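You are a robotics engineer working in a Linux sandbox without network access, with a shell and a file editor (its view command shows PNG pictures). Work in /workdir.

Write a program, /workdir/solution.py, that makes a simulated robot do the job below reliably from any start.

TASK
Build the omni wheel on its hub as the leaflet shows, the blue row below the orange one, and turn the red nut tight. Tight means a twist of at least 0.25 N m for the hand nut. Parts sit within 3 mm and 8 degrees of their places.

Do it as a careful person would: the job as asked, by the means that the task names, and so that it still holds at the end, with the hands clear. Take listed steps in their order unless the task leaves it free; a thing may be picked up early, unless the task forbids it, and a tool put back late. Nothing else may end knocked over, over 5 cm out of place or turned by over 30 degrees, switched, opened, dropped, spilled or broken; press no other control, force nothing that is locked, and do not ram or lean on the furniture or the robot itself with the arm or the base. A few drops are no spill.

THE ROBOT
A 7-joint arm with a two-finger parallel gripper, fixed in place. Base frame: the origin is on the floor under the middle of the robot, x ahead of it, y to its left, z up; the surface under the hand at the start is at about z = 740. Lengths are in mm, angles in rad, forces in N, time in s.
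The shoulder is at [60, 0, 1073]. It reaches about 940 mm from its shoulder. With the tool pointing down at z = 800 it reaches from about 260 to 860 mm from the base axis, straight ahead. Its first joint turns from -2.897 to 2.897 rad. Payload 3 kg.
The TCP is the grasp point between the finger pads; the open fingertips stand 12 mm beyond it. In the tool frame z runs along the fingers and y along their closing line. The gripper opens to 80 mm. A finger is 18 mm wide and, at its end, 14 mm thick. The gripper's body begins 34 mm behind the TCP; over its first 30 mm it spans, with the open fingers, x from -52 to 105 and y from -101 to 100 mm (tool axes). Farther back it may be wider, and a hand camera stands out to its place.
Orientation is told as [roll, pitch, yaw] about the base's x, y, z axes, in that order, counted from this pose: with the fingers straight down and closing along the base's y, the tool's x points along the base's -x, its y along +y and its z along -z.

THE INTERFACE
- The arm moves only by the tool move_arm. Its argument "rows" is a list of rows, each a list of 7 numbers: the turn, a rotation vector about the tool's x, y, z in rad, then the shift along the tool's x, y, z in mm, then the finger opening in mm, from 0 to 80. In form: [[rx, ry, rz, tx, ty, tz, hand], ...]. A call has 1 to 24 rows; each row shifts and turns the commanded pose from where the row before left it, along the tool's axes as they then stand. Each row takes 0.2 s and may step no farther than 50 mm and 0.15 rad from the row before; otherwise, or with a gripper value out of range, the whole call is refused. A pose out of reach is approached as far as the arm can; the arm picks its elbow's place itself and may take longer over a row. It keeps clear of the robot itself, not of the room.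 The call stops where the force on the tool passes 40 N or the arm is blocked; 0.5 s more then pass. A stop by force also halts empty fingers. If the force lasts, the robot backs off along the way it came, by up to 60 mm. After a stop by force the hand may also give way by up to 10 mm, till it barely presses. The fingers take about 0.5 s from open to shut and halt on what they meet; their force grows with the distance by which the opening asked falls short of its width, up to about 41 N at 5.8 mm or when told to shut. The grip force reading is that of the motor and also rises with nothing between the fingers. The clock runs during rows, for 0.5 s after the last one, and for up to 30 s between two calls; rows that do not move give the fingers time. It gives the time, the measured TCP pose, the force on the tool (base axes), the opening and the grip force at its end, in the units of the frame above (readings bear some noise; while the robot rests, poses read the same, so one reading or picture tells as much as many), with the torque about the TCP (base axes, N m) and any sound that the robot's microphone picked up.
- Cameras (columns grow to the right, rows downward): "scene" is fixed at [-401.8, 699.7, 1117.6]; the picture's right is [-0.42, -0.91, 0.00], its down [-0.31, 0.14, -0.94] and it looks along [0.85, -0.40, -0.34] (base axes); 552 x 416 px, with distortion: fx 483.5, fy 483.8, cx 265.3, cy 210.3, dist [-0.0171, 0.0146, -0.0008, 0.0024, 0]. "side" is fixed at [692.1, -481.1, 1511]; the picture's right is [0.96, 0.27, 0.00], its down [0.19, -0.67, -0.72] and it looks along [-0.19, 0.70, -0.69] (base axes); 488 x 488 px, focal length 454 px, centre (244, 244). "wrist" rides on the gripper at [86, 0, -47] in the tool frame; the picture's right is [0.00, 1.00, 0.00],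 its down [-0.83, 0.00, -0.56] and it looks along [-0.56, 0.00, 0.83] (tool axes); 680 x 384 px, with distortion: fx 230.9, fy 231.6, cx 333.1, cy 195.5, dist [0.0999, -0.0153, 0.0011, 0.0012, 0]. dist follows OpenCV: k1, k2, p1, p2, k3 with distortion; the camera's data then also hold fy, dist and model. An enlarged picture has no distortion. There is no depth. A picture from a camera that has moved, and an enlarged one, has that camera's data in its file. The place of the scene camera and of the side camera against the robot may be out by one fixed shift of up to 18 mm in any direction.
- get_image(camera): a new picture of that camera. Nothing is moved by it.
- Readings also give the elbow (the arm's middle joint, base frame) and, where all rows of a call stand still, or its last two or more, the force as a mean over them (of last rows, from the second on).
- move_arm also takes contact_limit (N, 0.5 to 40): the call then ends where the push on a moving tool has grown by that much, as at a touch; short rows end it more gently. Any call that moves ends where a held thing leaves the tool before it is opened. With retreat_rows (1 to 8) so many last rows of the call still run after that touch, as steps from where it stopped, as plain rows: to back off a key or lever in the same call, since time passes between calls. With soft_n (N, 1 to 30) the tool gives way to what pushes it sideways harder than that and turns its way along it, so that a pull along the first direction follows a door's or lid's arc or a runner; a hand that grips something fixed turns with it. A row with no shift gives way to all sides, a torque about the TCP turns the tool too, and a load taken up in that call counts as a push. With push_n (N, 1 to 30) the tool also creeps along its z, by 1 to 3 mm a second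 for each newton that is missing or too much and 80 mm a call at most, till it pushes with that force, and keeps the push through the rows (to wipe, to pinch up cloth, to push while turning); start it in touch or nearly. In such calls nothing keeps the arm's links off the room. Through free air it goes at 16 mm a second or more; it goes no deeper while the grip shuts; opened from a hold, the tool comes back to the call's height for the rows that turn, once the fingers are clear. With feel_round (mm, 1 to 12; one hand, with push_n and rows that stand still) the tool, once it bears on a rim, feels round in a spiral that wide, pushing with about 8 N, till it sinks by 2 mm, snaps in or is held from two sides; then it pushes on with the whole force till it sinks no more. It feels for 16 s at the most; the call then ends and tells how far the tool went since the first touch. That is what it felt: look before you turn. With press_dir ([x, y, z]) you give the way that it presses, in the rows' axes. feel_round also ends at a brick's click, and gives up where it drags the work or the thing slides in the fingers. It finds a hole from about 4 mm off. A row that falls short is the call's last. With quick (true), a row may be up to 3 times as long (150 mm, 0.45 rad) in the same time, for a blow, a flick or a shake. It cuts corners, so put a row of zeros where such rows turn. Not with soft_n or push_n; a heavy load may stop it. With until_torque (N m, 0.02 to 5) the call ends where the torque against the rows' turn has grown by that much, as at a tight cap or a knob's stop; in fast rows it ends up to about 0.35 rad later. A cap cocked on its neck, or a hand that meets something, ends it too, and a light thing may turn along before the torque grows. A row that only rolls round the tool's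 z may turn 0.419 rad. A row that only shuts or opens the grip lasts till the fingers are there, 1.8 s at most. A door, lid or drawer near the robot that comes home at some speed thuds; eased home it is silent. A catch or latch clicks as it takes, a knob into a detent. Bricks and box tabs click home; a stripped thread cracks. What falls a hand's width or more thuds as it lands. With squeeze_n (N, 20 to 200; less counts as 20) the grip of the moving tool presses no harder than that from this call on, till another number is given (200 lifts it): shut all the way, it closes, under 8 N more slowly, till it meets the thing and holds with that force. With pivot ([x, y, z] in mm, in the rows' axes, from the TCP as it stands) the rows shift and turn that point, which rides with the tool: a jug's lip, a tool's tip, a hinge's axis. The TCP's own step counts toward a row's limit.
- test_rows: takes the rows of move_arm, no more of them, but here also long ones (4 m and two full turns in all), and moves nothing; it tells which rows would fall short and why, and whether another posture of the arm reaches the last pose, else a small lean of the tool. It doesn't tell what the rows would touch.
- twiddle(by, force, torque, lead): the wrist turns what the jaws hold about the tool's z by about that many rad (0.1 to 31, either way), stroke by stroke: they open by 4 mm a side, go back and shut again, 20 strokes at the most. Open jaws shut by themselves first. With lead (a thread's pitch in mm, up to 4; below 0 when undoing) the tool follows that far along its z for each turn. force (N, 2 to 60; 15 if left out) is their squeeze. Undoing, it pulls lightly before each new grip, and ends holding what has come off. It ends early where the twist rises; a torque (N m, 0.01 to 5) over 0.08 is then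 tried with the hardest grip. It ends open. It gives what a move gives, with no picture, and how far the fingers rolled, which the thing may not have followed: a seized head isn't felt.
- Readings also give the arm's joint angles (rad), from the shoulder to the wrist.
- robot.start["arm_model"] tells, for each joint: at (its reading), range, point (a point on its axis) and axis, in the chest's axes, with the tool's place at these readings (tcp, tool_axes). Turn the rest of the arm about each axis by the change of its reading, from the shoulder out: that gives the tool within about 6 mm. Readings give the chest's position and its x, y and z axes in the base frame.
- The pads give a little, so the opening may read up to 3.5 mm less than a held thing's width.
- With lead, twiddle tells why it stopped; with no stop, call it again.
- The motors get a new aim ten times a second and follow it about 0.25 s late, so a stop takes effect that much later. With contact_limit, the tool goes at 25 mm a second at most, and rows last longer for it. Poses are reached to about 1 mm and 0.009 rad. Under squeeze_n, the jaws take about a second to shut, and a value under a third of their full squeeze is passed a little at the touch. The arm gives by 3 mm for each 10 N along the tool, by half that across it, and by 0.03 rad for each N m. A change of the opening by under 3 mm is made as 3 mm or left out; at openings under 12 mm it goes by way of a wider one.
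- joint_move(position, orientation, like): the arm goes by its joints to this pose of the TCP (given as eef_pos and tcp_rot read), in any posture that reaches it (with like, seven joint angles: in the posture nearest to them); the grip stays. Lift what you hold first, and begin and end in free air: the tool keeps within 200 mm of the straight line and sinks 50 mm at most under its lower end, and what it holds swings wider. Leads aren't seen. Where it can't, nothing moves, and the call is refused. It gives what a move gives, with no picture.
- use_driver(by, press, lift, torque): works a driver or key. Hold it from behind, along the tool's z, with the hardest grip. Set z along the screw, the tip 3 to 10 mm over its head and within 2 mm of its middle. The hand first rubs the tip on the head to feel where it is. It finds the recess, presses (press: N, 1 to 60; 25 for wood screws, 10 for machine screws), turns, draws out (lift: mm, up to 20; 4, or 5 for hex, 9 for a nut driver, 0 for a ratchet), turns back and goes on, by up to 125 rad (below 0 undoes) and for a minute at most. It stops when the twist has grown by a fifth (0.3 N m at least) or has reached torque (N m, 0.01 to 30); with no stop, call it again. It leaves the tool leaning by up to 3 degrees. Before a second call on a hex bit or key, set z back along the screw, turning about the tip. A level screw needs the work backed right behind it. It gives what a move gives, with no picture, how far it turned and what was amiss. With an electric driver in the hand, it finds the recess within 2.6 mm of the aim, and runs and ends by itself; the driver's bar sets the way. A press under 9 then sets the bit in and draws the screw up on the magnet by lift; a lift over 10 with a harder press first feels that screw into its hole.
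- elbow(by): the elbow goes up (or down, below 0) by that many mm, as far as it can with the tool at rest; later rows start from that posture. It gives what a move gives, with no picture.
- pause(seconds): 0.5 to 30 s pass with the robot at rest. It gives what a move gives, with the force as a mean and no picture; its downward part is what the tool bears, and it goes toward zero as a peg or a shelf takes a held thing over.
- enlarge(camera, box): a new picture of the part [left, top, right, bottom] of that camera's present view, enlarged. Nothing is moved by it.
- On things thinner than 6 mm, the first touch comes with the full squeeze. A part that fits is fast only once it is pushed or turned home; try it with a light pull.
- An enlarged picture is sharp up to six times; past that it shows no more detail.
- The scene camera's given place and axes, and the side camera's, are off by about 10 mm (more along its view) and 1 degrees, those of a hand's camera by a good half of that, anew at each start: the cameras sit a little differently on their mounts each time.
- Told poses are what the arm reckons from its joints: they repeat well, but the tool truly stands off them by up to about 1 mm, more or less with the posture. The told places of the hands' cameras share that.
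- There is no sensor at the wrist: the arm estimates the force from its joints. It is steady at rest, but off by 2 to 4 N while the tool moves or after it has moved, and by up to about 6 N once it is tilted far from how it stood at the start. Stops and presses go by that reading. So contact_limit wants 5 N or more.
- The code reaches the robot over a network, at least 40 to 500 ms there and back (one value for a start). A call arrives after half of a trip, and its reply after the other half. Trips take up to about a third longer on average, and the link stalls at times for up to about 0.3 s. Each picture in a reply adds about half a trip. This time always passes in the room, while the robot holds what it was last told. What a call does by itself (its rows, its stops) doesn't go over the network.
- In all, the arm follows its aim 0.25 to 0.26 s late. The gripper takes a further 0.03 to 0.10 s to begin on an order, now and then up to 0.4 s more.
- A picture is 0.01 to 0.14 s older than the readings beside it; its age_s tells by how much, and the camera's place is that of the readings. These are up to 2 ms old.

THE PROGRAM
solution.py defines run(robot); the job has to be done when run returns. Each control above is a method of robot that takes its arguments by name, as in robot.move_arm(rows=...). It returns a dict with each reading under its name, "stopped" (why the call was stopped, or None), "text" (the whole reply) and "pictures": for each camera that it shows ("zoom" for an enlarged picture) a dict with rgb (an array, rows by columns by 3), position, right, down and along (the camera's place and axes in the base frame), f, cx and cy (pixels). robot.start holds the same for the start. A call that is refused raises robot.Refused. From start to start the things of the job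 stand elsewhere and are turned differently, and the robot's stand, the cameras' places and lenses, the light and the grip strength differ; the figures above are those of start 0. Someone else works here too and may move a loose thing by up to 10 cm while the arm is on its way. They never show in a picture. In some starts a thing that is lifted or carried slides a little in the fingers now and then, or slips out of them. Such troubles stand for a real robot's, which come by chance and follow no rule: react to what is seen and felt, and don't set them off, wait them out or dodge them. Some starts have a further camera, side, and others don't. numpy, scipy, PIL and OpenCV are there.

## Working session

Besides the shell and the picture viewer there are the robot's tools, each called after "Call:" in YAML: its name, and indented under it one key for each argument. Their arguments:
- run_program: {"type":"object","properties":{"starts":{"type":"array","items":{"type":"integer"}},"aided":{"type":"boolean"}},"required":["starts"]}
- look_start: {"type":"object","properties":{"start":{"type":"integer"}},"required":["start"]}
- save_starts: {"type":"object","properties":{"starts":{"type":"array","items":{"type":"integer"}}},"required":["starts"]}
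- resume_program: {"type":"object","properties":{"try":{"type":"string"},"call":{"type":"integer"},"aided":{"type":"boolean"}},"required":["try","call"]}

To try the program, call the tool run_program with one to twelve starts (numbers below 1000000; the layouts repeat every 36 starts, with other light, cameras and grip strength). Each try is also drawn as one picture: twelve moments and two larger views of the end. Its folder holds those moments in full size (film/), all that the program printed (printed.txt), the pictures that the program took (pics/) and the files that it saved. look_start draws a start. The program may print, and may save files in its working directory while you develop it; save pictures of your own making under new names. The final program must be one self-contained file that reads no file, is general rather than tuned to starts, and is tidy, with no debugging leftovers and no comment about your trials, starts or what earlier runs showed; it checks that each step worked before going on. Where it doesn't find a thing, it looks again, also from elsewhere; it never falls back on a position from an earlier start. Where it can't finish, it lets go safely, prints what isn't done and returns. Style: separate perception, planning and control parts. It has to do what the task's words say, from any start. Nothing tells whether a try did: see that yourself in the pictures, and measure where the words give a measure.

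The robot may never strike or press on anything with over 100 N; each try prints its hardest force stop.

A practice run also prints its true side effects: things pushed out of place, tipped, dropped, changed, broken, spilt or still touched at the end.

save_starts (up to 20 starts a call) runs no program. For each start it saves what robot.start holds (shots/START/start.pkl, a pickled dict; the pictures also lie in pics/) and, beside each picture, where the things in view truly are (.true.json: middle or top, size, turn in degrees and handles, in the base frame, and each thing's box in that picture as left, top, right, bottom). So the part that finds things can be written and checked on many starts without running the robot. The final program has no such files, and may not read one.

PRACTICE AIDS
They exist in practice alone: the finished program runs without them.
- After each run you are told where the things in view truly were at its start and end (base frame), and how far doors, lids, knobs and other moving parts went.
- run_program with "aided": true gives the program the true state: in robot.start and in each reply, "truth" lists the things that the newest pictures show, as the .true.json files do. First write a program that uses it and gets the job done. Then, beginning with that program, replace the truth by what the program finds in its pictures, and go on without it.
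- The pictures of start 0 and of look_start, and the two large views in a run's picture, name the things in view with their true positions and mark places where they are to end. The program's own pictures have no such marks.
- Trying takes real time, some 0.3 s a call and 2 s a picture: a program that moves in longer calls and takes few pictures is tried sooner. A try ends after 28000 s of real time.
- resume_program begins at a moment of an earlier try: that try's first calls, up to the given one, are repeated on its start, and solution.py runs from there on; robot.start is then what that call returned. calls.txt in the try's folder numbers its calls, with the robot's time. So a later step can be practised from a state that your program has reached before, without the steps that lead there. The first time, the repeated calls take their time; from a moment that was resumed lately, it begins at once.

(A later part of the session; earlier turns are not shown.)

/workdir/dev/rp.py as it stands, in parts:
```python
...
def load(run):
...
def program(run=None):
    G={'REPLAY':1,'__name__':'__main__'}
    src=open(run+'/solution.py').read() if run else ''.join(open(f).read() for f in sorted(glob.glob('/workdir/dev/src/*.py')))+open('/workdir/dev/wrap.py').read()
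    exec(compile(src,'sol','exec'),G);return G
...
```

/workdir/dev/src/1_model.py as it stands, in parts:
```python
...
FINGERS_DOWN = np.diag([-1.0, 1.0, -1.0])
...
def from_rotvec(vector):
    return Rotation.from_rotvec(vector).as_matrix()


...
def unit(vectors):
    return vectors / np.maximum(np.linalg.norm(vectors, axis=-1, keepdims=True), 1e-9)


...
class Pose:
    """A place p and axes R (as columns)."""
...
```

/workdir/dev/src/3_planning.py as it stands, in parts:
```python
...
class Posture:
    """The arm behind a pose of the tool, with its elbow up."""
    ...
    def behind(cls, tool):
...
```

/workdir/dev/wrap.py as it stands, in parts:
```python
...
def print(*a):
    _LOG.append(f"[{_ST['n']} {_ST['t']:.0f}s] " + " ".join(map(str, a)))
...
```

```bash
cd /workdir; cat dev/src/2_perception.py
```

```text
# ======================================================================================
# Perception: from the wrist camera's pictures to the poses of things
# ======================================================================================

def ramp(values, zero, one):
    return np.clip((values - zero) / (one - zero), 0, 1)


def sample(image, pixels):
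    pixels = np.clip(pixels, -1e4, 1e4).astype(np.float32)
    flat = pixels.reshape(pixels.shape[0], -1, 2)
    values = cv2.remap(image, flat[..., 0], flat[..., 1], cv2.INTER_LINEAR,
                       borderMode=cv2.BORDER_REPLICATE)
    return values.reshape(pixels.shape[:-1] + image.shape[2:])


def told_frame(picture):
    axes = np.array([picture["right"], picture["down"], picture["along"]], float).T
    return Pose(picture["position"], Rotation.from_matrix(axes).as_matrix())


def project(lens, points):
    """Pixels of points in the camera's frame; points outside its view land outside the picture."""
    x, y = np.moveaxis(points[..., :2] / np.maximum(points[..., 2:], 1e-3), -1, 0)
    k1, k2, p1, p2 = lens.get("dist", np.zeros(4))[:4]
    r2 = np.minimum(x * x + y * y, 4.0)
    gain = 1 + k1 * r2 + k2 * r2 * r2
    x, y = np.clip(x, -20, 20), np.clip(y, -20, 20)
    u = x * gain + 2 * p1 * x * y + p2 * (r2 + 2 * x * x)
    v = y * gain + p1 * (r2 + 2 * y * y) + 2 * p2 * x * y
    return np.stack([u * lens["f"] + lens["cx"], v * lens.get("fy", lens["f"]) + lens["cy"]], -1)


class Camera:
    """The wrist camera: its lens, its told mount, the error of that, and the table's colour."""

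    def __init__(self, picture, tool):
        self.lens = picture
        self.told_mount = tool.inv() @ told_frame(picture)
        self.error = Pose()
        self.table_colour = np.median(picture["rgb"].reshape(-1, 3), 0)

    @property
    def mount(self):
        return self.told_mount @ self.error

    def box_around(self, tool, points):
        """The part of the picture that shows the points, or None if it shows too little of them."""
        height, width = self.lens["rgb"].shape[:2]
        pixels = project(self.lens, (tool @ self.mount).inv().apply(points))
        low = np.maximum(pixels.min(0), 0)
        high = np.minimum(pixels.max(0), [width, height])
        return None if (high - low).min() < 16 else [int(v) for v in (*low, *high)]


class View:
    """One picture with its geometry, and its colours as multiples of the table's colour."""

    def __init__(self, camera, picture, opening):
        self.camera, self.picture, self.opening = camera, picture, opening
        self.told = told_frame(picture)
        self.tool = self.told @ camera.told_mount.inv()
        self.refresh()

    def refresh(self):
        """Takes over the camera's present calibration."""
        self.frame = self.told @ self.camera.error
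        self.eye = self.frame.p
        self.colour = (self.picture["rgb"] / self.camera.table_colour).astype(np.float32)
        self._channels = {}
        self.clear = np.ones(self.colour.shape[:2], np.float32)
        self.clear[[0, 1, -2, -1]] = self.clear[:, [0, 1, -2, -1]] = 0
        for low, high in finger_boxes(self.opening):
            corners = np.array(list(itertools.product(*zip(low - 1.0, high + 1.0))))
            self.blank(self.clear, self.tool.apply(corners))

    def project(self, points):
        return project(self.picture, self.frame.inv().apply(points))

    def rays(self, pixels):
        lens = self.picture
        matrix = np.array([[lens["f"], 0, lens["cx"]], [0, lens.get("fy", lens["f"]), lens["cy"]],
                           [0, 0, 1]], float)
        flat = cv2.undistortPoints(np.array(pixels, float)[:, None], matrix,
                                   np.array(lens.get("dist", np.zeros(5)), float))
        return unit(at_height(flat[:, 0], 1.0) @ self.frame.R.T)

    def blank(self, mask, corners):
        """Zeroes the mask where the convex body with these corners shows."""
        steps = np.linspace(0, 1, 7)[:, None, None, None]
        points = (corners[:, None] * steps + corners * (1 - steps)).reshape(-1, 3)
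        points = self.frame.inv().apply(points)
        points = points[points[:, 2] > 0.15 * np.linalg.norm(points, axis=1)]
        if len(points) > 2:
            hull = cv2.convexHull(project(self.picture, points).round().astype(np.int32))
            cv2.fillConvexPoly(mask, hull, 0)

    def without(self, solids):
        """The same view with these bodies masked out."""
        view = copy.copy(self)
        view.clear = self.clear.copy()
        for solid in solids:
            self.blank(view.clear, solid.corners)
        return view

    def shows(self, points):
        return sample(self.clear, self.project(points)) > 0.99

    def channel(self, shade, blur):
        if (shade, blur) not in self._channels:
            r, g, b = np.moveaxis(self.colour, -1, 0)
            image = {"blue": lambda: (b - r) / 1.5, "orange": lambda: r - (g + b) / 2,
                     "red": lambda: r - 2 * g, "bright": lambda: (r + g + b) / 4,
                     "dark": lambda: -np.sqrt((r + g + b) / 1.5)}[shade]()
            self._channels[shade, blur] = cv2.GaussianBlur(image, (0, 0), blur)
        return self._channels[shade, blur]


# ---- Exact poses: a shape's outline is laid on the edges in the pictures ----

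def trace(shape, pose, view):
    """The outline's points, pixels, normals in the picture and pixel motion per mm along these."""
    local, tangents, outward, side = shape.contour(pose.inv().apply(view.eye))
    points = pose.apply(local)
    pixels = view.project(points)
    jacobian = np.stack([view.project(points + 0.01 * e) - pixels for e in np.eye(3)], -1) / 0.01
    run = np.einsum("nij,nj->ni", jacobian, tangents @ pose.R.T)
    normals = unit(run[:, ::-1] * [1, -1])
    slope = np.einsum("ni,nij->nj", normals, jacobian)
    sign = np.sign((slope * (outward @ pose.R.T)).sum(1, keepdims=True))
    keep = (sample(view.clear, pixels) > 0.99) & (sign[:, 0] != 0)
    return local[keep], pixels[keep], (normals * sign)[keep], (slope * sign)[keep], side[keep]


def edge_strength(view, shade, pixels, normals, width):
    """By how much the channel falls across the pixels, along the normals."""
    width = 2 ** (round(2 * np.log2(max(width, 1.0))) / 2)
    image = view.channel(shade, width / 1.5)
    return sample(image, pixels - width * normals) - sample(image, pixels + width * normals)


@dataclass
class Matches:
    """Outline points (shape's frame), each with the plane of sight in which its edge was seen."""
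    points: np.ndarray
    normals: np.ndarray
    offsets: np.ndarray
    sought: int
    pixel: float

    def misses(self, pose):
        return (pose.apply(self.points) * self.normals).sum(1) - self.offsets


def match_edges(shape, pose, view, reach):
    """Seeks the edge for each outline point, up to reach mm to either side."""
    local, pixels, normals, slope, side = trace(shape, pose, view)
    scale = np.linalg.norm(slope, axis=1)
    pixel = 1 / np.median(scale) if len(scale) else 1.0
    reach = max(reach, 2.5 * pixel)
    keep = (side < 0.8 * pixel) | (side > 1.2 * reach)    # else the side's foot could be mistaken
    if keep.sum() < 8:
        return Matches(np.zeros((0, 3)), np.zeros((0, 3)), np.zeros(0), 0, pixel)
    local, pixels, normals, slope, scale = (a[keep] for a in (local, pixels, normals, slope, scale))
    steps = np.linspace(-1, 1, 25)
    track = pixels[:, None] + steps[:, None] * reach / pixel * normals[:, None]
    strength = edge_strength(view, shape.shade, track, normals[:, None], reach / pixel / 4)
    best = 1 + np.argmax((strength * (1 - 0.4 * steps ** 2))[:, 1:-1], 1)
    rows = np.arange(len(best))
    before, peak, after = (strength[rows, best + i] for i in (-1, 0, 1))
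    fine = np.clip(0.5 * (before - after) / np.minimum(before - 2 * peak + after, -1e-9), -1, 1)
    shift = (steps[best] + fine / 12) * reach / pixel / scale
    found = (peak > 0.04) & (peak > 1.25 * strength.min(1)) & (np.abs(fine) < 1)
    found &= sample(view.clear, track[rows, best]) > 0.99
    planes = unit(slope)
    offsets = (pose.apply(local) * planes).sum(1) + shift
    return Matches(local[found], planes[found], offsets[found], len(best), pixel)


def fit_pose(shape, guess, views, spread, reaches=(2.5, 1.2, 0.6), start=None):
    """Fits the shape to the views. spread: how far the pose may be from guess, in guess's axes."""
    pose, prior = start or guess, np.kron(np.eye(2), guess.R.T) / np.reshape(spread, (6, 1))
    for reach in reaches:
        matches = [match_edges(shape, pose, view, reach) for view in views]
        for _ in range(5):
            normal = prior.T @ prior
            pull = normal @ np.r_[pose.p - guess.p, to_rotvec(pose.R @ guess.R.T)]
            for match in matches:
                miss = match.misses(pose)
                weight = 1 / (1 + (miss / max(reach / 2.5, match.pixel)) ** 2) ** 2
                weight *= 40 / max(match.sought, 40) / max(0.08, 0.4 * match.pixel) ** 2
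                rows = np.c_[match.normals, np.cross(match.points @ pose.R.T, match.normals)]
                normal = normal + rows.T @ (rows * weight[:, None])
                pull = pull + rows.T @ (miss * weight)
            step = -np.linalg.solve(normal, pull)
            pose = Pose(pose.p + step[:3], from_rotvec(step[3:]) @ pose.R)
    leeway = min(0.45, 0.6 * reaches[-1] + 0.1)
    quality = min((np.abs(match.misses(pose)) < max(leeway, 0.8 * match.pixel)).sum()
                  / max(match.sought, shape.least_seen) for match in matches)
    return Thing(shape, pose, float(quality), views[-1])


def search_pose(shape, guess, view, spans, step):
    """The shape where it has the best contrast, on a grid of shifts and turns in guess's axes."""
    local, _, normals, slope, _ = trace(shape, guess, view)
    if len(local) < 8:
        return Thing(shape, guess)
    thin = max(1, len(local) // (30 if shape is ROLLER else 70))
    share = min(1.0, len(local) / shape.least_seen)
    local, normals = local[::thin], normals[::thin]
    sizes = np.r_[[step] * 3, [step / shape.radius] * 3]
    counts = np.ceil(np.array(spans) / sizes).astype(int)
    grid = np.mgrid[tuple(slice(-n, n + 1) for n in counts)].reshape(6, -1).T * sizes
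    turns = from_rotvec(grid[:, 3:])
    pixels = view.project(guess.apply(local @ turns.transpose(0, 2, 1) + grid[:, None, :3]))
    width = 0.8 * step * np.median(np.linalg.norm(slope, axis=1))
    strength = np.clip(edge_strength(view, shape.shade, pixels, normals, width), -0.1, 0.45)
    contrast = (strength * sample(view.clear, pixels)).mean(1) * share
    best = np.argmax(contrast)
    return Thing(shape, guess @ Pose(grid[best, :3], turns[best]), float(contrast[best]), view)


def on_table(shift=10.0, lift=0.5, turn=0.3):
    """The spread of a thing that lies flat."""
    return shift, shift, lift, 0.002, 0.002, turn


ANY_ROLLER_POSE = 10.0, 10.0, 5.0, 0.01, 0.15, 0.3


def upright(roller_pose, up=UP):
    """The same roller, rolled about its axle until its z axis is nearest to up."""
    axle = roller_pose.R[:, 0]
    side = unit(np.cross(up, axle))
    return Pose(roller_pose.p, np.c_[axle, side, np.cross(axle, side)])


def has_slots(thing):
    """Whether a plate is darker where a carrier has its slots than on the top beside them."""
    def brightness(spot):
        points = thing.pose.apply(at_height(np.vstack(
            [turn_outline(np.array([spot, (spot[0], -spot[1])]), k * SECTOR) for k in range(6)]),
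            thing.shape.height))
        values = sample(thing.view.channel("bright", 0.7), thing.view.project(points))
        return np.where(thing.view.shows(points), values, np.nan)

    ratios = brightness((SLOT_RADIUS, 23.5)) / brightness((63.0, 30.0))
    ratios = ratios[np.isfinite(ratios)]
    return len(ratios) > 0 and np.median(np.abs(np.log(ratios))) > 0.13


def calibrate(camera, sightings, table):
    """Sets the camera's error so that the sightings agree on one plate on the table. Gives that."""
    sets = []
    for thing in sightings:
        match = match_edges(thing.shape, thing.pose, thing.view, 0.6)
        good = np.abs(match.misses(thing.pose)) < max(0.45, match.pixel)
        sets.append((thing.view.told, match.points[good], match.normals[good] @ thing.view.frame.R))

    def unpack(x):
        axes = rot("z", x[9]) @ from_rotvec([*x[10:], 0])
        return Pose(x[:3], from_rotvec(x[3:6])), Pose(x[6:9], axes)

    def misses(x):
        error, pose = unpack(x)
        seen = [(((told @ error).inv() @ pose).apply(points) * normals).sum(1)
                * np.sqrt(10 / len(points)) / 0.3 for told, points, normals in sets]
        priors = [x[:3] / 10, x[3:6] / 0.02, x[10:] / 0.002, (x[8:9] - table) / 0.02]
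        return np.concatenate(seen + priors)

    first = sightings[0]
    start = np.r_[np.zeros(6), first.pose.p, first.pose.yaw, 0, 0]
    camera.error, pose = unpack(least_squares(misses, start, x_scale="jac").x)
    for thing in sightings:
        thing.view.refresh()
        thing.become(fit_pose(thing.shape, pose, [thing.view], (3, 3, 3, 0.02, 0.02, 0.05)))
    return Thing(first.shape, pose, view=first.view)


def sight_plate(closeups):
    """Exact sightings of one plate by an uncalibrated camera, from pairs of rough plate and view."""
    colour, spread = closeups[0][0].shape.shade, (15, 15, 15, 0.02, 0.02, 0.2)
    fits = {CARRIER[colour]: [], COVER[colour]: []}
    for (rough, view), shape in itertools.product(closeups, fits):
        turns = np.round((closeups[0][0].pose.yaw - rough.pose.yaw) / SECTOR)
        guess = rough.pose.turned("z", turns * SECTOR)
        start = search_pose(shape, guess, view, (18, 18, 18, 0, 0, 0.08), 3.0).pose
        fits[shape].append(fit_pose(shape, guess, [view], spread, (4, 2.5, 1.2, 0.6), start))
    slotted = np.mean([has_slots(thing) for thing in fits[CARRIER[colour]]]) > 0.5
    return [thing for thing in fits[(CARRIER if slotted else COVER)[colour]] if thing.quality > 0.5]


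def table_colour(views, plates):
    """The median colour of the table round the plates."""
    colours = []
    for view, thing in itertools.product(views, plates):
        ring = thing.pose.apply(at_height(regular(40, PLATE_RADIUS + 30), 0.0))
        colours += list(sample(view.picture["rgb"], view.project(ring))[view.shows(ring)])
    return np.median(colours, 0)


# ---- Rough places: outlines are matched to a map of colours, drawn as from above ----

def evidence(view, what):
    """How much each pixel looks like the material, from 0 to 1."""
    r, g, b = np.moveaxis(cv2.GaussianBlur(view.colour, (0, 0), 0.8) + 0.02, -1, 0)
    cold, warm = (b - r) / (b + r), (r - g) / (r + g)
    if what == "blue":
        return ramp(cold, 0.28, 0.42) * ramp((b - g) / (b + g), 0.16, 0.26)
    if what == "orange":
        return ramp(warm, 0.12, 0.22) * ramp(b / g, 1.05, 0.85)
    if what == "red":
        return ramp(warm, 0.25, 0.38) * ramp(b / g, 0.7, 0.9)
    if what == "black":
        return ramp(np.maximum(np.maximum(r, g), b), 0.52, 0.26)
< truncated lines 318-382 >
...w.project(ring)) + 0.02
    table = (np.ptp(np.log(colours), axis=1) < 0.16) & (colours.mean(1) > 0.4)
    return table.mean() > 0.3 and 150 < flat_distance(thing.pose.p, SHOULDER) < 1050


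def spot_plates(view, scene, colour):
    """The plates of one colour that lie on the table, roughly, and all taken for covers."""
    shape = COVER[colour]
    return [Thing(shape, standing(pose, scene.table), score, view)
            for score, pose in match_outline(view, scene, colour, shape.rings, scene.table + 9,
                                             SECTOR, 0.45, cell=3.0, band=14.0)]


def identify_plate(rough):
    """The plate exactly, as a carrier or a cover."""
    view, colour = rough.view, rough.shape.shade
    fits = [locate_flat(Thing(kind[colour], rough.pose), [view], 7.0) for kind in (CARRIER, COVER)]
    return fits[0] if has_slots(fits[0]) else fits[1]


def locate_flat(thing, views, span=0.0):
    """A plate's or nut's exact pose. It is taken to lie flat unless the views show otherwise."""
    shape, guess = thing.shape, thing.pose
    spans = span, span, 0, 0, 0, span / shape.radius
    start = search_pose(shape, guess, views[0], spans, 1.5).pose
    found = fit_pose(shape, guess, views, on_table(lift=0.5 * len(views)), start=start)
    if found.quality < 0.6:
        tilted = fit_pose(shape, guess, views, (10, 10, 8, 0.1, 0.1, 0.3), (5, 3, 2, 1, 0.6), start)
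        found = tilted if tilted.quality > found.quality + 0.2 else found
    return found


def spot_nuts(view, scene):
    matches = match_outline(view, scene, "red", NUT.rings[:1], scene.table + 12, 0.1, 0.5)
    return [locate_flat(Thing(NUT, standing(pose, scene.floor(pose.p))), [view], 6.0)
            for _, pose in matches]


def seek_roller(view, centres, span, tilts=(0.0,)):
    """The likeliest rough poses of a roller within span of one of the centres, the best first."""
    guesses = [Pose(centre, rot("z", yaw) @ rot("y", tilt))
               for centre in centres for yaw in np.arange(12) * np.pi / 12 for tilt in tilts]
    found = [search_pose(ROLLER, guess, view, (span, span, 0, 0, 0, 0), 2.0) for guess in guesses]
    found.sort(key=lambda thing: -thing.quality)
    return [thing.pose for thing in found[:1 + len(tilts)] if thing.quality > 0.18]


def first_good(fits, enough=0.85):
    """The first fit of this quality, or else the best."""
    tried = []
    for thing in fits:
        tried.append(thing)
        if thing.quality > enough:
            break
    return best_of(tried)


def behind_rails(view, scene, point):
    """The view without those rails of the rack that stand between the eye and the point."""
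    if scene.rack is None or flat_distance(point, scene.rack.pose.p) > 160:
        return view
    near, far = scene.rack.pose.inv().apply([view.eye, point])[:, 1]
    return view.without(rail for rail, y in zip(scene.rack.solids(), RAIL_PLACES)
                        if (near - y) * (far - y) < 0 and abs(far - y) < 45)


def locate_roller(guess, views, scene):
    """A roller's exact pose. It is taken to lie on the floor unless the views show otherwise."""
    views = [behind_rails(view, scene, guess.p) for view in views]
    best = fit_pose(ROLLER, upright(guess), views, ANY_ROLLER_POSE, (4, 2.5, 1.2, 0.6))
    sight = best.pose.p - views[-1].eye
    drop = scene.floor(best.pose.p) + ROLLER.rest - best.pose.p[2]
    if abs(drop) < 12:
        level = Pose.level(*(best.pose.p + sight * drop / sight[2]), best.pose.yaw)
        lying = fit_pose(ROLLER, level, views, (10, 10, 0.1, 0.01, 0.01, 0.3))
        if drop > 0 or lying.quality > best.quality - 0.12:
            best = replace(lying, quality=max(lying.quality, best.quality))
    return replace(best, pose=upright(best.pose))


def spot_rollers(view, scene, farthest):
    found = []
    for _, pose in match_outline(view, scene, "black", ROLLER.rings, scene.table + 12, np.pi, 0.3,
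                                 cell=3.0, band=6.0):
        rough = Thing(ROLLER, standing(pose, scene.floor(pose.p) + ROLLER.rest), view=view)
        if rough.range < farthest + 20 and is_on_bench(rough, scene):
            guesses = seek_roller(behind_rails(view, scene, pose.p), [rough.pose.p], 14.0)
            best = first_good(locate_roller(guess, [view], scene) for guess in guesses)
            in_rack = scene.rack and scene.rack.is_under(pose.p)
            if best and best.quality > (0.6 if in_rack else 0.74):
                found.append(best)
    return distinct(found, 15)


def spot_strays(views, scene, level):
    """Rollers that lie on the wheel, whose top is at this level, or hang from it."""
    seated = [thing for thing in scene.mounted if thing.shape is ROLLER]
    views = [view.without(scene.hub.solids()[:2]) for view in views]
    bare, found = views[0].without(solids_of(seated)), []
    for _, pose in match_outline(bare, scene, "black", ROLLER.rings, level, np.pi, 0.25, band=6.0):
        if flat_distance(pose.p, scene.hub.pose.p) < PLATE_RADIUS + 25:
            sight = (pose.p - bare.eye) / (pose.p - bare.eye)[2]
            guesses = seek_roller(bare, [pose.p + rise * sight for rise in (8, -8)], 12.0,
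                                  both_ways(0, 0.45, 0.9))
            found += [fit_in_depth(guess, views) for guess in guesses]
    return distinct([thing for thing in found if thing.quality > 0.5 and all(
        np.linalg.norm(thing.pose.p - other.pose.p) > 15 for other in seated)], 15)


def fit_in_depth(guess, views):
    """A roller in any pose: fitted to the first view, and moved along its sight to suit the rest."""
    spread = 10, 10, 10, 0.01, 0.3, 0.3
    pose = fit_pose(ROLLER, guess, views[:1], spread, (4, 2.5, 1.2)).pose
    sight = unit(pose.p - views[0].eye)
    rough = best_of(search_pose(ROLLER, Pose(pose.p + depth * sight, pose.R), views[-1], [0] * 6, 3.0)
                    for depth in range(-15, 16, 3))
    found = fit_pose(ROLLER, rough.pose, views, spread, (4, 2.5, 1.2, 0.6))
    return replace(found, pose=upright(found.pose))


def locate(thing, views, scene):
    if thing.shape is ROLLER:
        return locate_roller(thing.pose, views, scene)
    return locate_flat(thing, views)


def facing(view, scene, point):
    """The view without those parts of the wheel that may hide, or be taken for, a thing at point."""
    if scene.hub is None:
        return view
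    above = [thing for thing in scene.mounted if thing.shape is ROLLER
             or thing.pose.p[2] > point[2]]
    hub = scene.hub.solids()
    return view.without(solids_of(above) + (hub if point[2] < scene.hub.pose.p[2] else hub[:2]))


def update_scene(scene, view, farthest=400.0):
    """Enters the loose things that the view shows, and strikes out those that are gone."""
    low = facing(view, scene, scene.table * UP)
    seen = spot_rollers(low, scene, farthest) + spot_nuts(low, scene)
    seen += [identify_plate(rough) for colour in COVER for rough in spot_plates(low, scene, colour)
             if rough.range < farthest]
    seen = [thing for thing in seen if thing.range < farthest and thing.quality > 0.55
            and is_on_bench(thing, scene)]
    for known in list(scene.loose):
        twins = [thing for thing in seen if thing.shape.shade == known.shape.shade
                 and flat_distance(thing.pose.p, known.pose.p) < max(16, 0.6 * known.shape.radius)]
        seen = [thing for thing in seen if thing not in twins]
        distance = np.linalg.norm(known.pose.p - view.eye)
        if twins and (distance < 300 or distance < known.range):
            known.become(twins[0])
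        elif not twins and distance < 330:
            open_view = low if known.pose.p[2] < scene.table + 30 else facing(view, scene, known.pose.p)
            if open_view.shows(known.cloud()).mean() > 0.6:
                again = locate(known, [open_view], scene)
                if again.quality < 0.5 or np.linalg.norm(again.pose.p - known.pose.p) > 12:
                    scene.loose.remove(known)
                else:
                    known.become(again)
    scene.loose += seen


def is_seated(seat, view, from_above=False):
    """Whether the view shows a roller that lies in the seat. From above, its tilt doesn't show."""
    spread = (10, 10, 0.02, 0.01, 0.001, 0.3) if from_above else ANY_ROLLER_POSE
    found = fit_pose(ROLLER, seat, [view], spread)
    off = seat.inv() @ found.pose
    return (found.quality > 0.4 and (np.abs(off.p) < [2.6, 1.4, 1.9]).all()
            and (np.abs(off.R[1:, 0]) < [3.0 * DEG, 4.2 * DEG]).all())


def is_pushed_down(carrier, point, view):
    """Whether the view shows the carrier tipped toward the point, as by a pin that missed its slot."""
    found = fit_pose(carrier.shape, carrier.pose, [view], (1, 1, 5, 0.1, 0.1, 0.04), (4, 2.5, 1.2, 0.6))
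    return found.quality < 0.4 or (found.pose @ carrier.pose.inv()).apply(point)[2] < point[2] - 1.6


def locate_on_hub(shape, place, views, scene):
    """A plate or nut on the hub: in its place, caught higher up, or the one that lies below."""
    views = [view.without(scene.hub.solids()[:2]) for view in views]
    spans = 0, 0, 30, 0, 0, shape.period / 2
    rough = search_pose(shape, place.raised(20), views[-1], spans, 1.5).pose
    starts = [place, search_pose(shape, rough, views[0], (0, 0, 8, 0, 0, 0), 1.0).pose]
    return best_of(fit_pose(shape, start, views, (2, 2, 10, 0.03, 0.03, 0.1)) for start in starts)


def is_home(part, place):
    return part.pose.p[2] < place.p[2] + 1.6 and part.pose.tilt < 1.0 * DEG


def locate_held(held, view):
    """Where the thing in the fingers is now, in the tool's frame.

    It may have slid along the pads, and turned about the line along which they close.
    """
    shape, spread, reaches = held.shape, (4, 4, 4, 0.03, 0.03, 0.03), (2.5, 1.5, 0.8, 0.5)
    if shape is ROLLER:
        shape, spread, reaches = HELD_ROLLER, (4, 0.5, 4, 0.01, 0.1, 0.01), (1.5, 0.8, 0.4, 0.15)
    best = fit_pose(shape, view.tool @ held.pose, [view], spread, reaches)
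    for turn in both_ways(0, 4, 8, 12, 16, 20, 25, 30, 36):
        if best.quality > 0.92:
            break
        guess = view.tool @ Pose(held.pose.p, rot("y", turn * DEG) @ held.pose.R)
        across = np.abs(held.pose.R[1]) > 0.9
        start = search_pose(shape, guess, view, [*np.where(across, 0, 9), 0, 0, 0], 1.0).pose
        found = fit_pose(shape, start, [view], spread, reaches)
        best = found if found.quality > best.quality + 0.05 else best
    return Thing(held.shape, view.tool.inv() @ best.pose, best.quality, view)


# ---- The fixtures: the hub in its base, the rack and the leaflet ----

def spot_base(views, scene):
    rings = HUB_BASE.rings + [regular(12, 26.0)]
    found = [Thing(HUB_BASE, standing(pose, scene.table), score, view) for view in views
             for score, pose in match_outline(view, scene, "charcoal", rings, scene.table + 6, np.pi,
                                              0.55, cell=3.0, band=15.0)]
    return best_of(found)


def locate_hub(base, view):
    """The hub, by the hexagon of its flange."""
    guess = base.pose.raised(FLANGE_HEIGHT)
    start = search_pose(HUB, guess, view, (5, 5, 0, 0, 0, SECTOR / 2), 1.0).pose
    view = view.without(Thing(HUB, start).solids()[:2])
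    return fit_pose(HUB, guess, [view], on_table(lift=0.05, turn=1.0), (1.5, 0.8, 0.6), start)


def spot_rack(views, scene):
    found = [(score, view, standing(pose, scene.table)) for view in views
             for score, pose in match_outline(view, scene, "grey", [rectangle(97, 97)], scene.table + 8,
                                              np.pi / 2, 0.45, cell=4.0, band=25.0)]
    if not found:
        return None
    _, view, pose = max(found, key=lambda entry: entry[0])
    return best_of(locate_rack(pose.turned("z", turn), [view], 10.0) for turn in (0, np.pi / 2))


def locate_rack(guess, views, span):
    start = search_pose(RACK, guess, views[0], (0, span, 0, 0, 0, span / 100), 1.5).pose
    return fit_pose(RACK, guess, views, on_table(4.0, 0.5, 0.1), (1.5, 1.0), start)


def print_points(views, table, leeway):
    """Points above the table, found as marks that look the same in two of the views."""
    sift, features, points = cv2.SIFT_create(contrastThreshold=0.02), [], []
    for view in views:
        grey = cv2.resize(cv2.cvtColor(view.picture["rgb"], cv2.COLOR_RGB2GRAY), None, fx=2, fy=2,
                          interpolation=cv2.INTER_CUBIC)
        marks, codes = sift.detectAndCompute(grey, cv2.resize(np.uint8(view.clear), None, fx=2, fy=2))
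        if len(marks) > 1:
            features.append((view.eye, view.rays([np.array(m.pt) / 2 - 0.25 for m in marks]), codes))
    for (eye_a, rays_a, codes_a), (eye_b, rays_b, codes_b) in itertools.combinations(features, 2):
        for best, second in cv2.BFMatcher().knnMatch(codes_a, codes_b, k=2):
            a, b = rays_a[best.queryIdx], rays_b[best.trainIdx]
            if best.distance < 0.8 * second.distance and a @ b < 0.985:
                s, t = np.linalg.lstsq(np.c_[a, -b], eye_b - eye_a, rcond=None)[0]
                if min(s, t) > 150 and np.linalg.norm(eye_a + s * a - eye_b - t * b) < leeway:
                    points.append((eye_a + s * a + eye_b + t * b) / 2)
    return np.array([p for p in points if table + 25 < p[2] < table + 300]).reshape(-1, 3)


def find_leaflet(views, table, leeway):
    """The leaning leaflet with the room behind it; leeway is how far the views may disagree."""
    points = print_points(views, table, leeway)
    if len(points) < 12:
        return None
    triples = points[np.random.default_rng(0).integers(len(points), size=(1500, 3))]
    normals = unit(np.cross(triples[:, 1] - triples[:, 0], triples[:, 2] - triples[:, 0]))
    near = np.abs(normals @ points.T - (normals * triples[:, 0]).sum(1)[:, None]) < leeway
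    near &= np.abs(np.abs(normals[:, 2:]) - 0.5) < 0.25
    board = points[near[np.argmax(near.sum(1))]]
    if len(board) < 12:
        return None
    middle = board.mean(0)
    normal = np.linalg.svd(board - middle, full_matrices=False)[2][2]
    across = unit(np.cross(UP, normal))
    slope = np.cross(normal, across)
    slope /= slope[2]
    foot = middle - slope * (middle[2] - table)
    marks = np.arange(-LEAFLET_WIDTH, LEAFLET_WIDTH, 4.0)
    band = foot + marks[:, None, None] * across + np.arange(15, 120, 10)[:, None] * slope
    white = np.zeros(len(marks))
    for view in views:
        r, _, b = np.moveaxis(sample(view.colour, view.project(band)) + 0.02, -1, 0)
        white += ((2 * ramp((b - r) / (b + r), 0.04, 0.1) - 1) * view.shows(band)).mean(1)
    count = int(LEAFLET_WIDTH / 4)
    left = marks[np.argmax(np.convolve(white, np.ones(count), "valid"))]
    profile = [foot, foot + slope * LEAFLET_HEIGHT, foot + slope * LEAFLET_HEIGHT * [1.1, 1.1, 0]]
    return Solid(np.array([corner + end * across for corner in profile
                           for end in (left - 2 * leeway, left + LEAFLET_WIDTH + 2 * leeway)]))
```

```bash
cd /workdir; cat > dev/t19.py <<'E'
import sys; sys.path.insert(0,'/workdir/dev')
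from rp import *
G=program(); globals().update({k:v for k,v in G.items() if not k.startswith('__') and k!='print'})
st,rec,pics=load('runs/015_start5')
m=st['arm_model']
def fk(q):
    T=Pose(st['chest position'],np.array(st['chest axes']).T)
    for a,at,p,ax in zip(q,m['at'],m['point'],m['axis']):
        R=from_rotvec(unit(np.array(ax))*(a-at)); T=T@Pose(p-R@p,R)
    return T@Pose(m['tcp'],np.array(m['tool_axes']).T)
if __name__=='__main__':
    for q in ([2.782, 0.588, -2.402, 2.48, -2.14, -0.524, -0.272],[1.616, 0.546, -1.065, 2.538, -1.969, -0.393, -0.464]):
        q=np.array(q); print(fk(q).p, Rotation.from_matrix(fk(q).R@FINGERS_DOWN.T).as_euler('xyz').round(3).tolist())
        g=np.array([0.7,-0.3,0,2.0,0,1.3,0])
        for t in np.linspace(0,1,9):
            T=fk(q+(g-q)*t); print('  ',T.p,T.R[:,2].round(2).tolist())
    # how often is the wrist near straight in the good run
    for run in ('runs/015_start22','runs/015_start5'):
        st,rec,pics=load(run); n=0
        for name,k,r in rec:
            if not isinstance(r,str):
                n+=1
                if name in('move_arm','joint_move') and (abs(r['joint angles'][4])>1.0 or name=='joint_move' or r['joint angles'][5]<0.12): print(run[-7:],n,name,r['eef_pos'],r['joint angles'], f"bend {Posture.behind(Pose(r['eef_pos'],Rotation.from_euler('xyz', r['tcp_rot']).as_matrix()@FINGERS_DOWN)).bend:.2f}")
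E
python dev/t19.py | head -90
```

```text
[ 390.1  276.1 1091. ] [-0.456, 0.616, 2.963]
   [ 390.1  276.1 1091. ] [0.59, 0.34, -0.73]
   [ 458.6  309.3 1062.8] [0.69, 0.28, -0.67]
   [ 516.6  324.8 1042.3] [0.76, 0.18, -0.63]
   [ 559.7  325.  1035.4] [0.77, 0.05, -0.64]
   [ 583.9  315.3 1045.1] [0.71, -0.07, -0.7]
   [ 585.6  303.4 1072.5] [0.59, -0.13, -0.79]
   [ 562.5  296.9 1117.6] [0.43, -0.11, -0.89]
   [ 513.2  301.  1176.8] [0.27, -0.02, -0.96]
   [ 437.3  317.6 1239.3] [0.11, 0.09, -0.99]
[333.8 230.  802.5] [0.001, 0.182, -3.137]
   [333.8 230.  802.5] [0.18, -0.0, -0.98]
   [399.5 289.9 823.9] [0.37, 0.09, -0.92]
   [463.  327.8 869.4] [0.53, 0.08, -0.85]
   [515.1 341.5 929.2] [0.61, 0.01, -0.79]
   [547.7 336.5 993.7] [0.61, -0.07, -0.79]
   [ 556.2  323.2 1057. ] [0.53, -0.12, -0.84]
   [ 539.6  312.  1117.9] [0.41, -0.11, -0.9]
   [ 499.4  309.7 1178. ] [0.26, -0.03, -0.96]
   [ 437.3  317.6 1239.3] [0.11, 0.09, -0.99]
start22 110 move_arm [332.9, 306.2, 801.0] [0.86, 0.246, -0.126, 2.712, -0.684, 0.037, 1.005] bend -0.00
start22 112 move_arm [336.2, 308.0, 784.7] [0.92, 0.316, -0.192, 2.681, -0.724, -0.009, 1.049] bend -0.04
start22 113 move_arm [339.8, 309.1, 756.9] [0.976, 0.426, -0.251, 2.634, -0.738, -0.075, 1.077] bend -0.10
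start22 114 move_arm [339.8, 309.2, 756.9] [0.977, 0.426, -0.251, 2.634, -0.738, -0.075, 1.077] bend -0.10
start22 115 move_arm [339.6, 308.7, 801.7] [0.784, 0.25, -0.051, 2.695, -0.649, 0.061, 0.963] bend 0.02
start22 135 move_arm [285.4, 346.4, 800.8] [0.239, 0.319, 0.606, 2.618, -1.168, 0.295, 1.689] bend 0.06
start22 137 move_arm [288.2, 347.8, 784.8] [0.281, 0.382, 0.548, 2.578, -1.271, 0.297, 1.77] bend 0.02
start22 138 move_arm [292.3, 349.3, 757.3] [0.33, 0.483, 0.475, 2.513, -1.426, 0.288, 1.881] bend -0.05
start22 139 move_arm [292.4, 349.5, 757.4] [0.326, 0.483, 0.478, 2.513, -1.408, 0.29, 1.862] bend -0.05
start22 140 move_arm [292.8, 349.7, 802.3] [0.227, 0.328, 0.606, 2.604, -1.129, 0.291, 1.63] bend 0.07
start22 181 move_arm [329.9, 224.1, 784.9] [0.232, 0.225, 0.321, 2.826, -0.494, 0.113, 2.089] bend 0.09
start22 182 move_arm [330.5, 223.0, 784.9] [0.291, 0.218, 0.276, 2.827, -0.461, 0.113, 2.061] bend 0.09
start22 183 move_arm [329.8, 223.9, 757.4] [0.538, 0.321, 0.061, 2.803, -0.342, 0.024, 1.981] bend 0.02
start22 184 move_arm [329.8, 223.8, 757.5] [0.508, 0.321, 0.086, 2.805, -0.337, 0.023, 1.969] bend 0.01
start22 211 move_arm [334.5, 395.3, 816.8] [0.52, 0.335, 0.363, 2.459, -1.168, 0.318, 0.126] bend 0.07
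start22 213 move_arm [334.8, 396.6, 806.4] [0.536, 0.37, 0.34, 2.44, -1.223, 0.304, 0.173] bend 0.03
start22 214 move_arm [335.3, 396.4, 797.3] [0.55, 0.396, 0.321, 2.426, -1.267, 0.298, 0.213] bend 0.01
start22 215 move_arm [334.9, 396.7, 798.0] [0.557, 0.394, 0.316, 2.424, -1.288, 0.298, 0.236] bend 0.00
start22 216 move_arm [334.7, 396.9, 792.5] [0.565, 0.41, 0.305, 2.416, -1.312, 0.297, 0.26] bend -0.01
start22 218 move_arm [334.8, 396.9, 792.6] [0.565, 0.41, 0.305, 2.416, -1.312, 0.297, 0.26] bend -0.01
start22 219 move_arm [321.9, 393.7, 835.5] [0.513, 0.26, 0.394, 2.512, -1.103, 0.311, 0.094] bend 0.09
start22 227 move_arm [406.0, 112.7, 784.4] [0.218, 0.223, 0.044, 2.8, -0.271, 0.119, -1.443] bend 0.11
start22 228 move_arm [405.9, 112.4, 757.7] [0.284, 0.33, -0.031, 2.77, -0.318, 0.038, -1.403] bend 0.03
start22 229 move_arm [405.9, 112.4, 757.7] [0.284, 0.33, -0.031, 2.77, -0.318, 0.038, -1.403] bend 0.03
start22 233 move_arm [380.7, 349.6, 816.9] [0.33, 0.333, 0.447, 2.623, 0.014, -0.042, -2.154] bend -0.04
start22 235 move_arm [381.5, 349.3, 805.4] [0.363, 0.37, 0.408, 2.615, 0.003, -0.07, -2.154] bend -0.07
start22 236 move_arm [381.7, 349.4, 799.0] [0.354, 0.396, 0.41, 2.608, -0.002, -0.087, -2.157] bend -0.09
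start22 237 move_arm [381.8, 349.5, 793.6] [0.37, 0.414, 0.394, 2.602, -0.003, -0.101, -2.157] bend -0.10
start22 239 move_arm [381.6, 349.5, 792.7] [0.365, 0.415, 0.398, 2.602, -0.01, -0.099, -2.162] bend -0.10
start22 240 move_arm [377.9, 337.4, 835.9] [0.127, 0.271, 0.623, 2.67, -0.007, -0.003, -2.164] bend -0.01
start22 337 move_arm [416.0, 102.2, 757.3] [0.124, 0.34, 0.07, 2.749, -0.346, 0.054, -0.466] bend 0.05
start22 338 move_arm [416.1, 102.2, 757.3] [0.124, 0.34, 0.07, 2.749, -0.344, 0.056, -0.466] bend 0.05
_start5 71 move_arm [206.9, 328.0, 785.8] [1.176, 0.209, -0.016, 2.819, 0.052, 0.117, -1.974] bend 0.12
_start5 72 move_arm [207.0, 327.2, 785.8] [1.176, 0.208, -0.016, 2.82, 0.054, 0.115, -1.969] bend 0.12
_start5 73 move_arm [207.8, 327.5, 757.5] [1.159, 0.325, 0.0, 2.794, 0.052, 0.017, -1.967] bend 0.02
_start5 74 move_arm [207.8, 327.4, 757.6] [1.157, 0.325, 0.002, 2.794, 0.052, 0.017, -1.969] bend 0.02
_start5 138 move_arm [327.7, 230.1, 802.8] [0.862, 0.168, -0.318, 2.81, -1.124, 0.044, -1.475] bend -0.06
_start5 140 move_arm [330.8, 229.9, 785.0] [0.977, 0.269, -0.447, 2.751, -1.278, -0.024, -1.314] bend -0.12
_start5 141 move_arm [334.8, 229.9, 757.9] [1.08, 0.45, -0.539, 2.56, -1.848, -0.126, -0.684] bend -0.20
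_start5 142 move_arm [334.9, 229.6, 757.0] [1.065, 0.45, -0.525, 2.559, -1.854, -0.12, -0.681] bend -0.21
_start5 143 move_arm [334.4, 229.8, 802.2] [1.616, 0.546, -1.065, 2.538, -1.969, -0.393, -0.464] bend -0.06
_start5 148 move_arm [389.5, 276.5, 1090.8] [2.782, 0.588, -2.402, 2.48, -2.14, -0.524, -0.272] bend 0.12
_start5 149 move_arm [389.3, 276.6, 1090.6] [2.782, 0.588, -2.4, 2.48, -2.14, -0.524, -0.272] bend 0.12
_start5 151 move_arm [389.3, 276.6, 1090.6] [2.782, 0.588, -2.4, 2.48, -2.14, -0.524, -0.272] bend 0.12
_start5 152 move_arm [389.3, 276.6, 1090.6] [2.782, 0.588, -2.4, 2.48, -2.14, -0.524, -0.272] bend 0.12
_start5 154 move_arm [389.3, 276.6, 1090.6] [2.782, 0.588, -2.4, 2.48, -2.14, -0.524, -0.272] bend 0.12
_start5 155 move_arm [389.3, 276.6, 1090.6] [2.782, 0.588, -2.4, 2.48, -2.14, -0.524, -0.272] bend 0.12
_start5 157 move_arm [389.3, 276.6, 1090.6] [2.782, 0.588, -2.4, 2.48, -2.14, -0.524, -0.272] bend 0.12
_start5 158 move_arm [389.3, 276.6, 1090.6] [2.782, 0.588, -2.4, 2.48, -2.14, -0.524, -0.272] bend 0.12
_start5 160 move_arm [389.3, 276.6, 1090.6] [2.782, 0.588, -2.4, 2.48, -2.14, -0.524, -0.272] bend 0.12
_start5 161 move_arm [389.3, 276.6, 1090.6] [2.782, 0.588, -2.4, 2.48, -2.14, -0.524, -0.272] bend 0.12
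_start5 163 move_arm [389.3, 276.6, 1090.6] [2.782, 0.588, -2.4, 2.48, -2.14, -0.524, -0.272] bend 0.12
_start5 164 move_arm [389.3, 276.6, 1090.6] [2.782, 0.588, -2.4, 2.48, -2.14, -0.524, -0.272] bend 0.12
_start5 166 move_arm [389.3, 276.6, 1090.6] [2.782, 0.588, -2.4, 2.48, -2.14, -0.524, -0.272] bend 0.12
_start5 167 move_arm [389.3, 276.6, 1090.6] [2.782, 0.588, -2.4, 2.48, -2.14, -0.524, -0.272] bend 0.12
```

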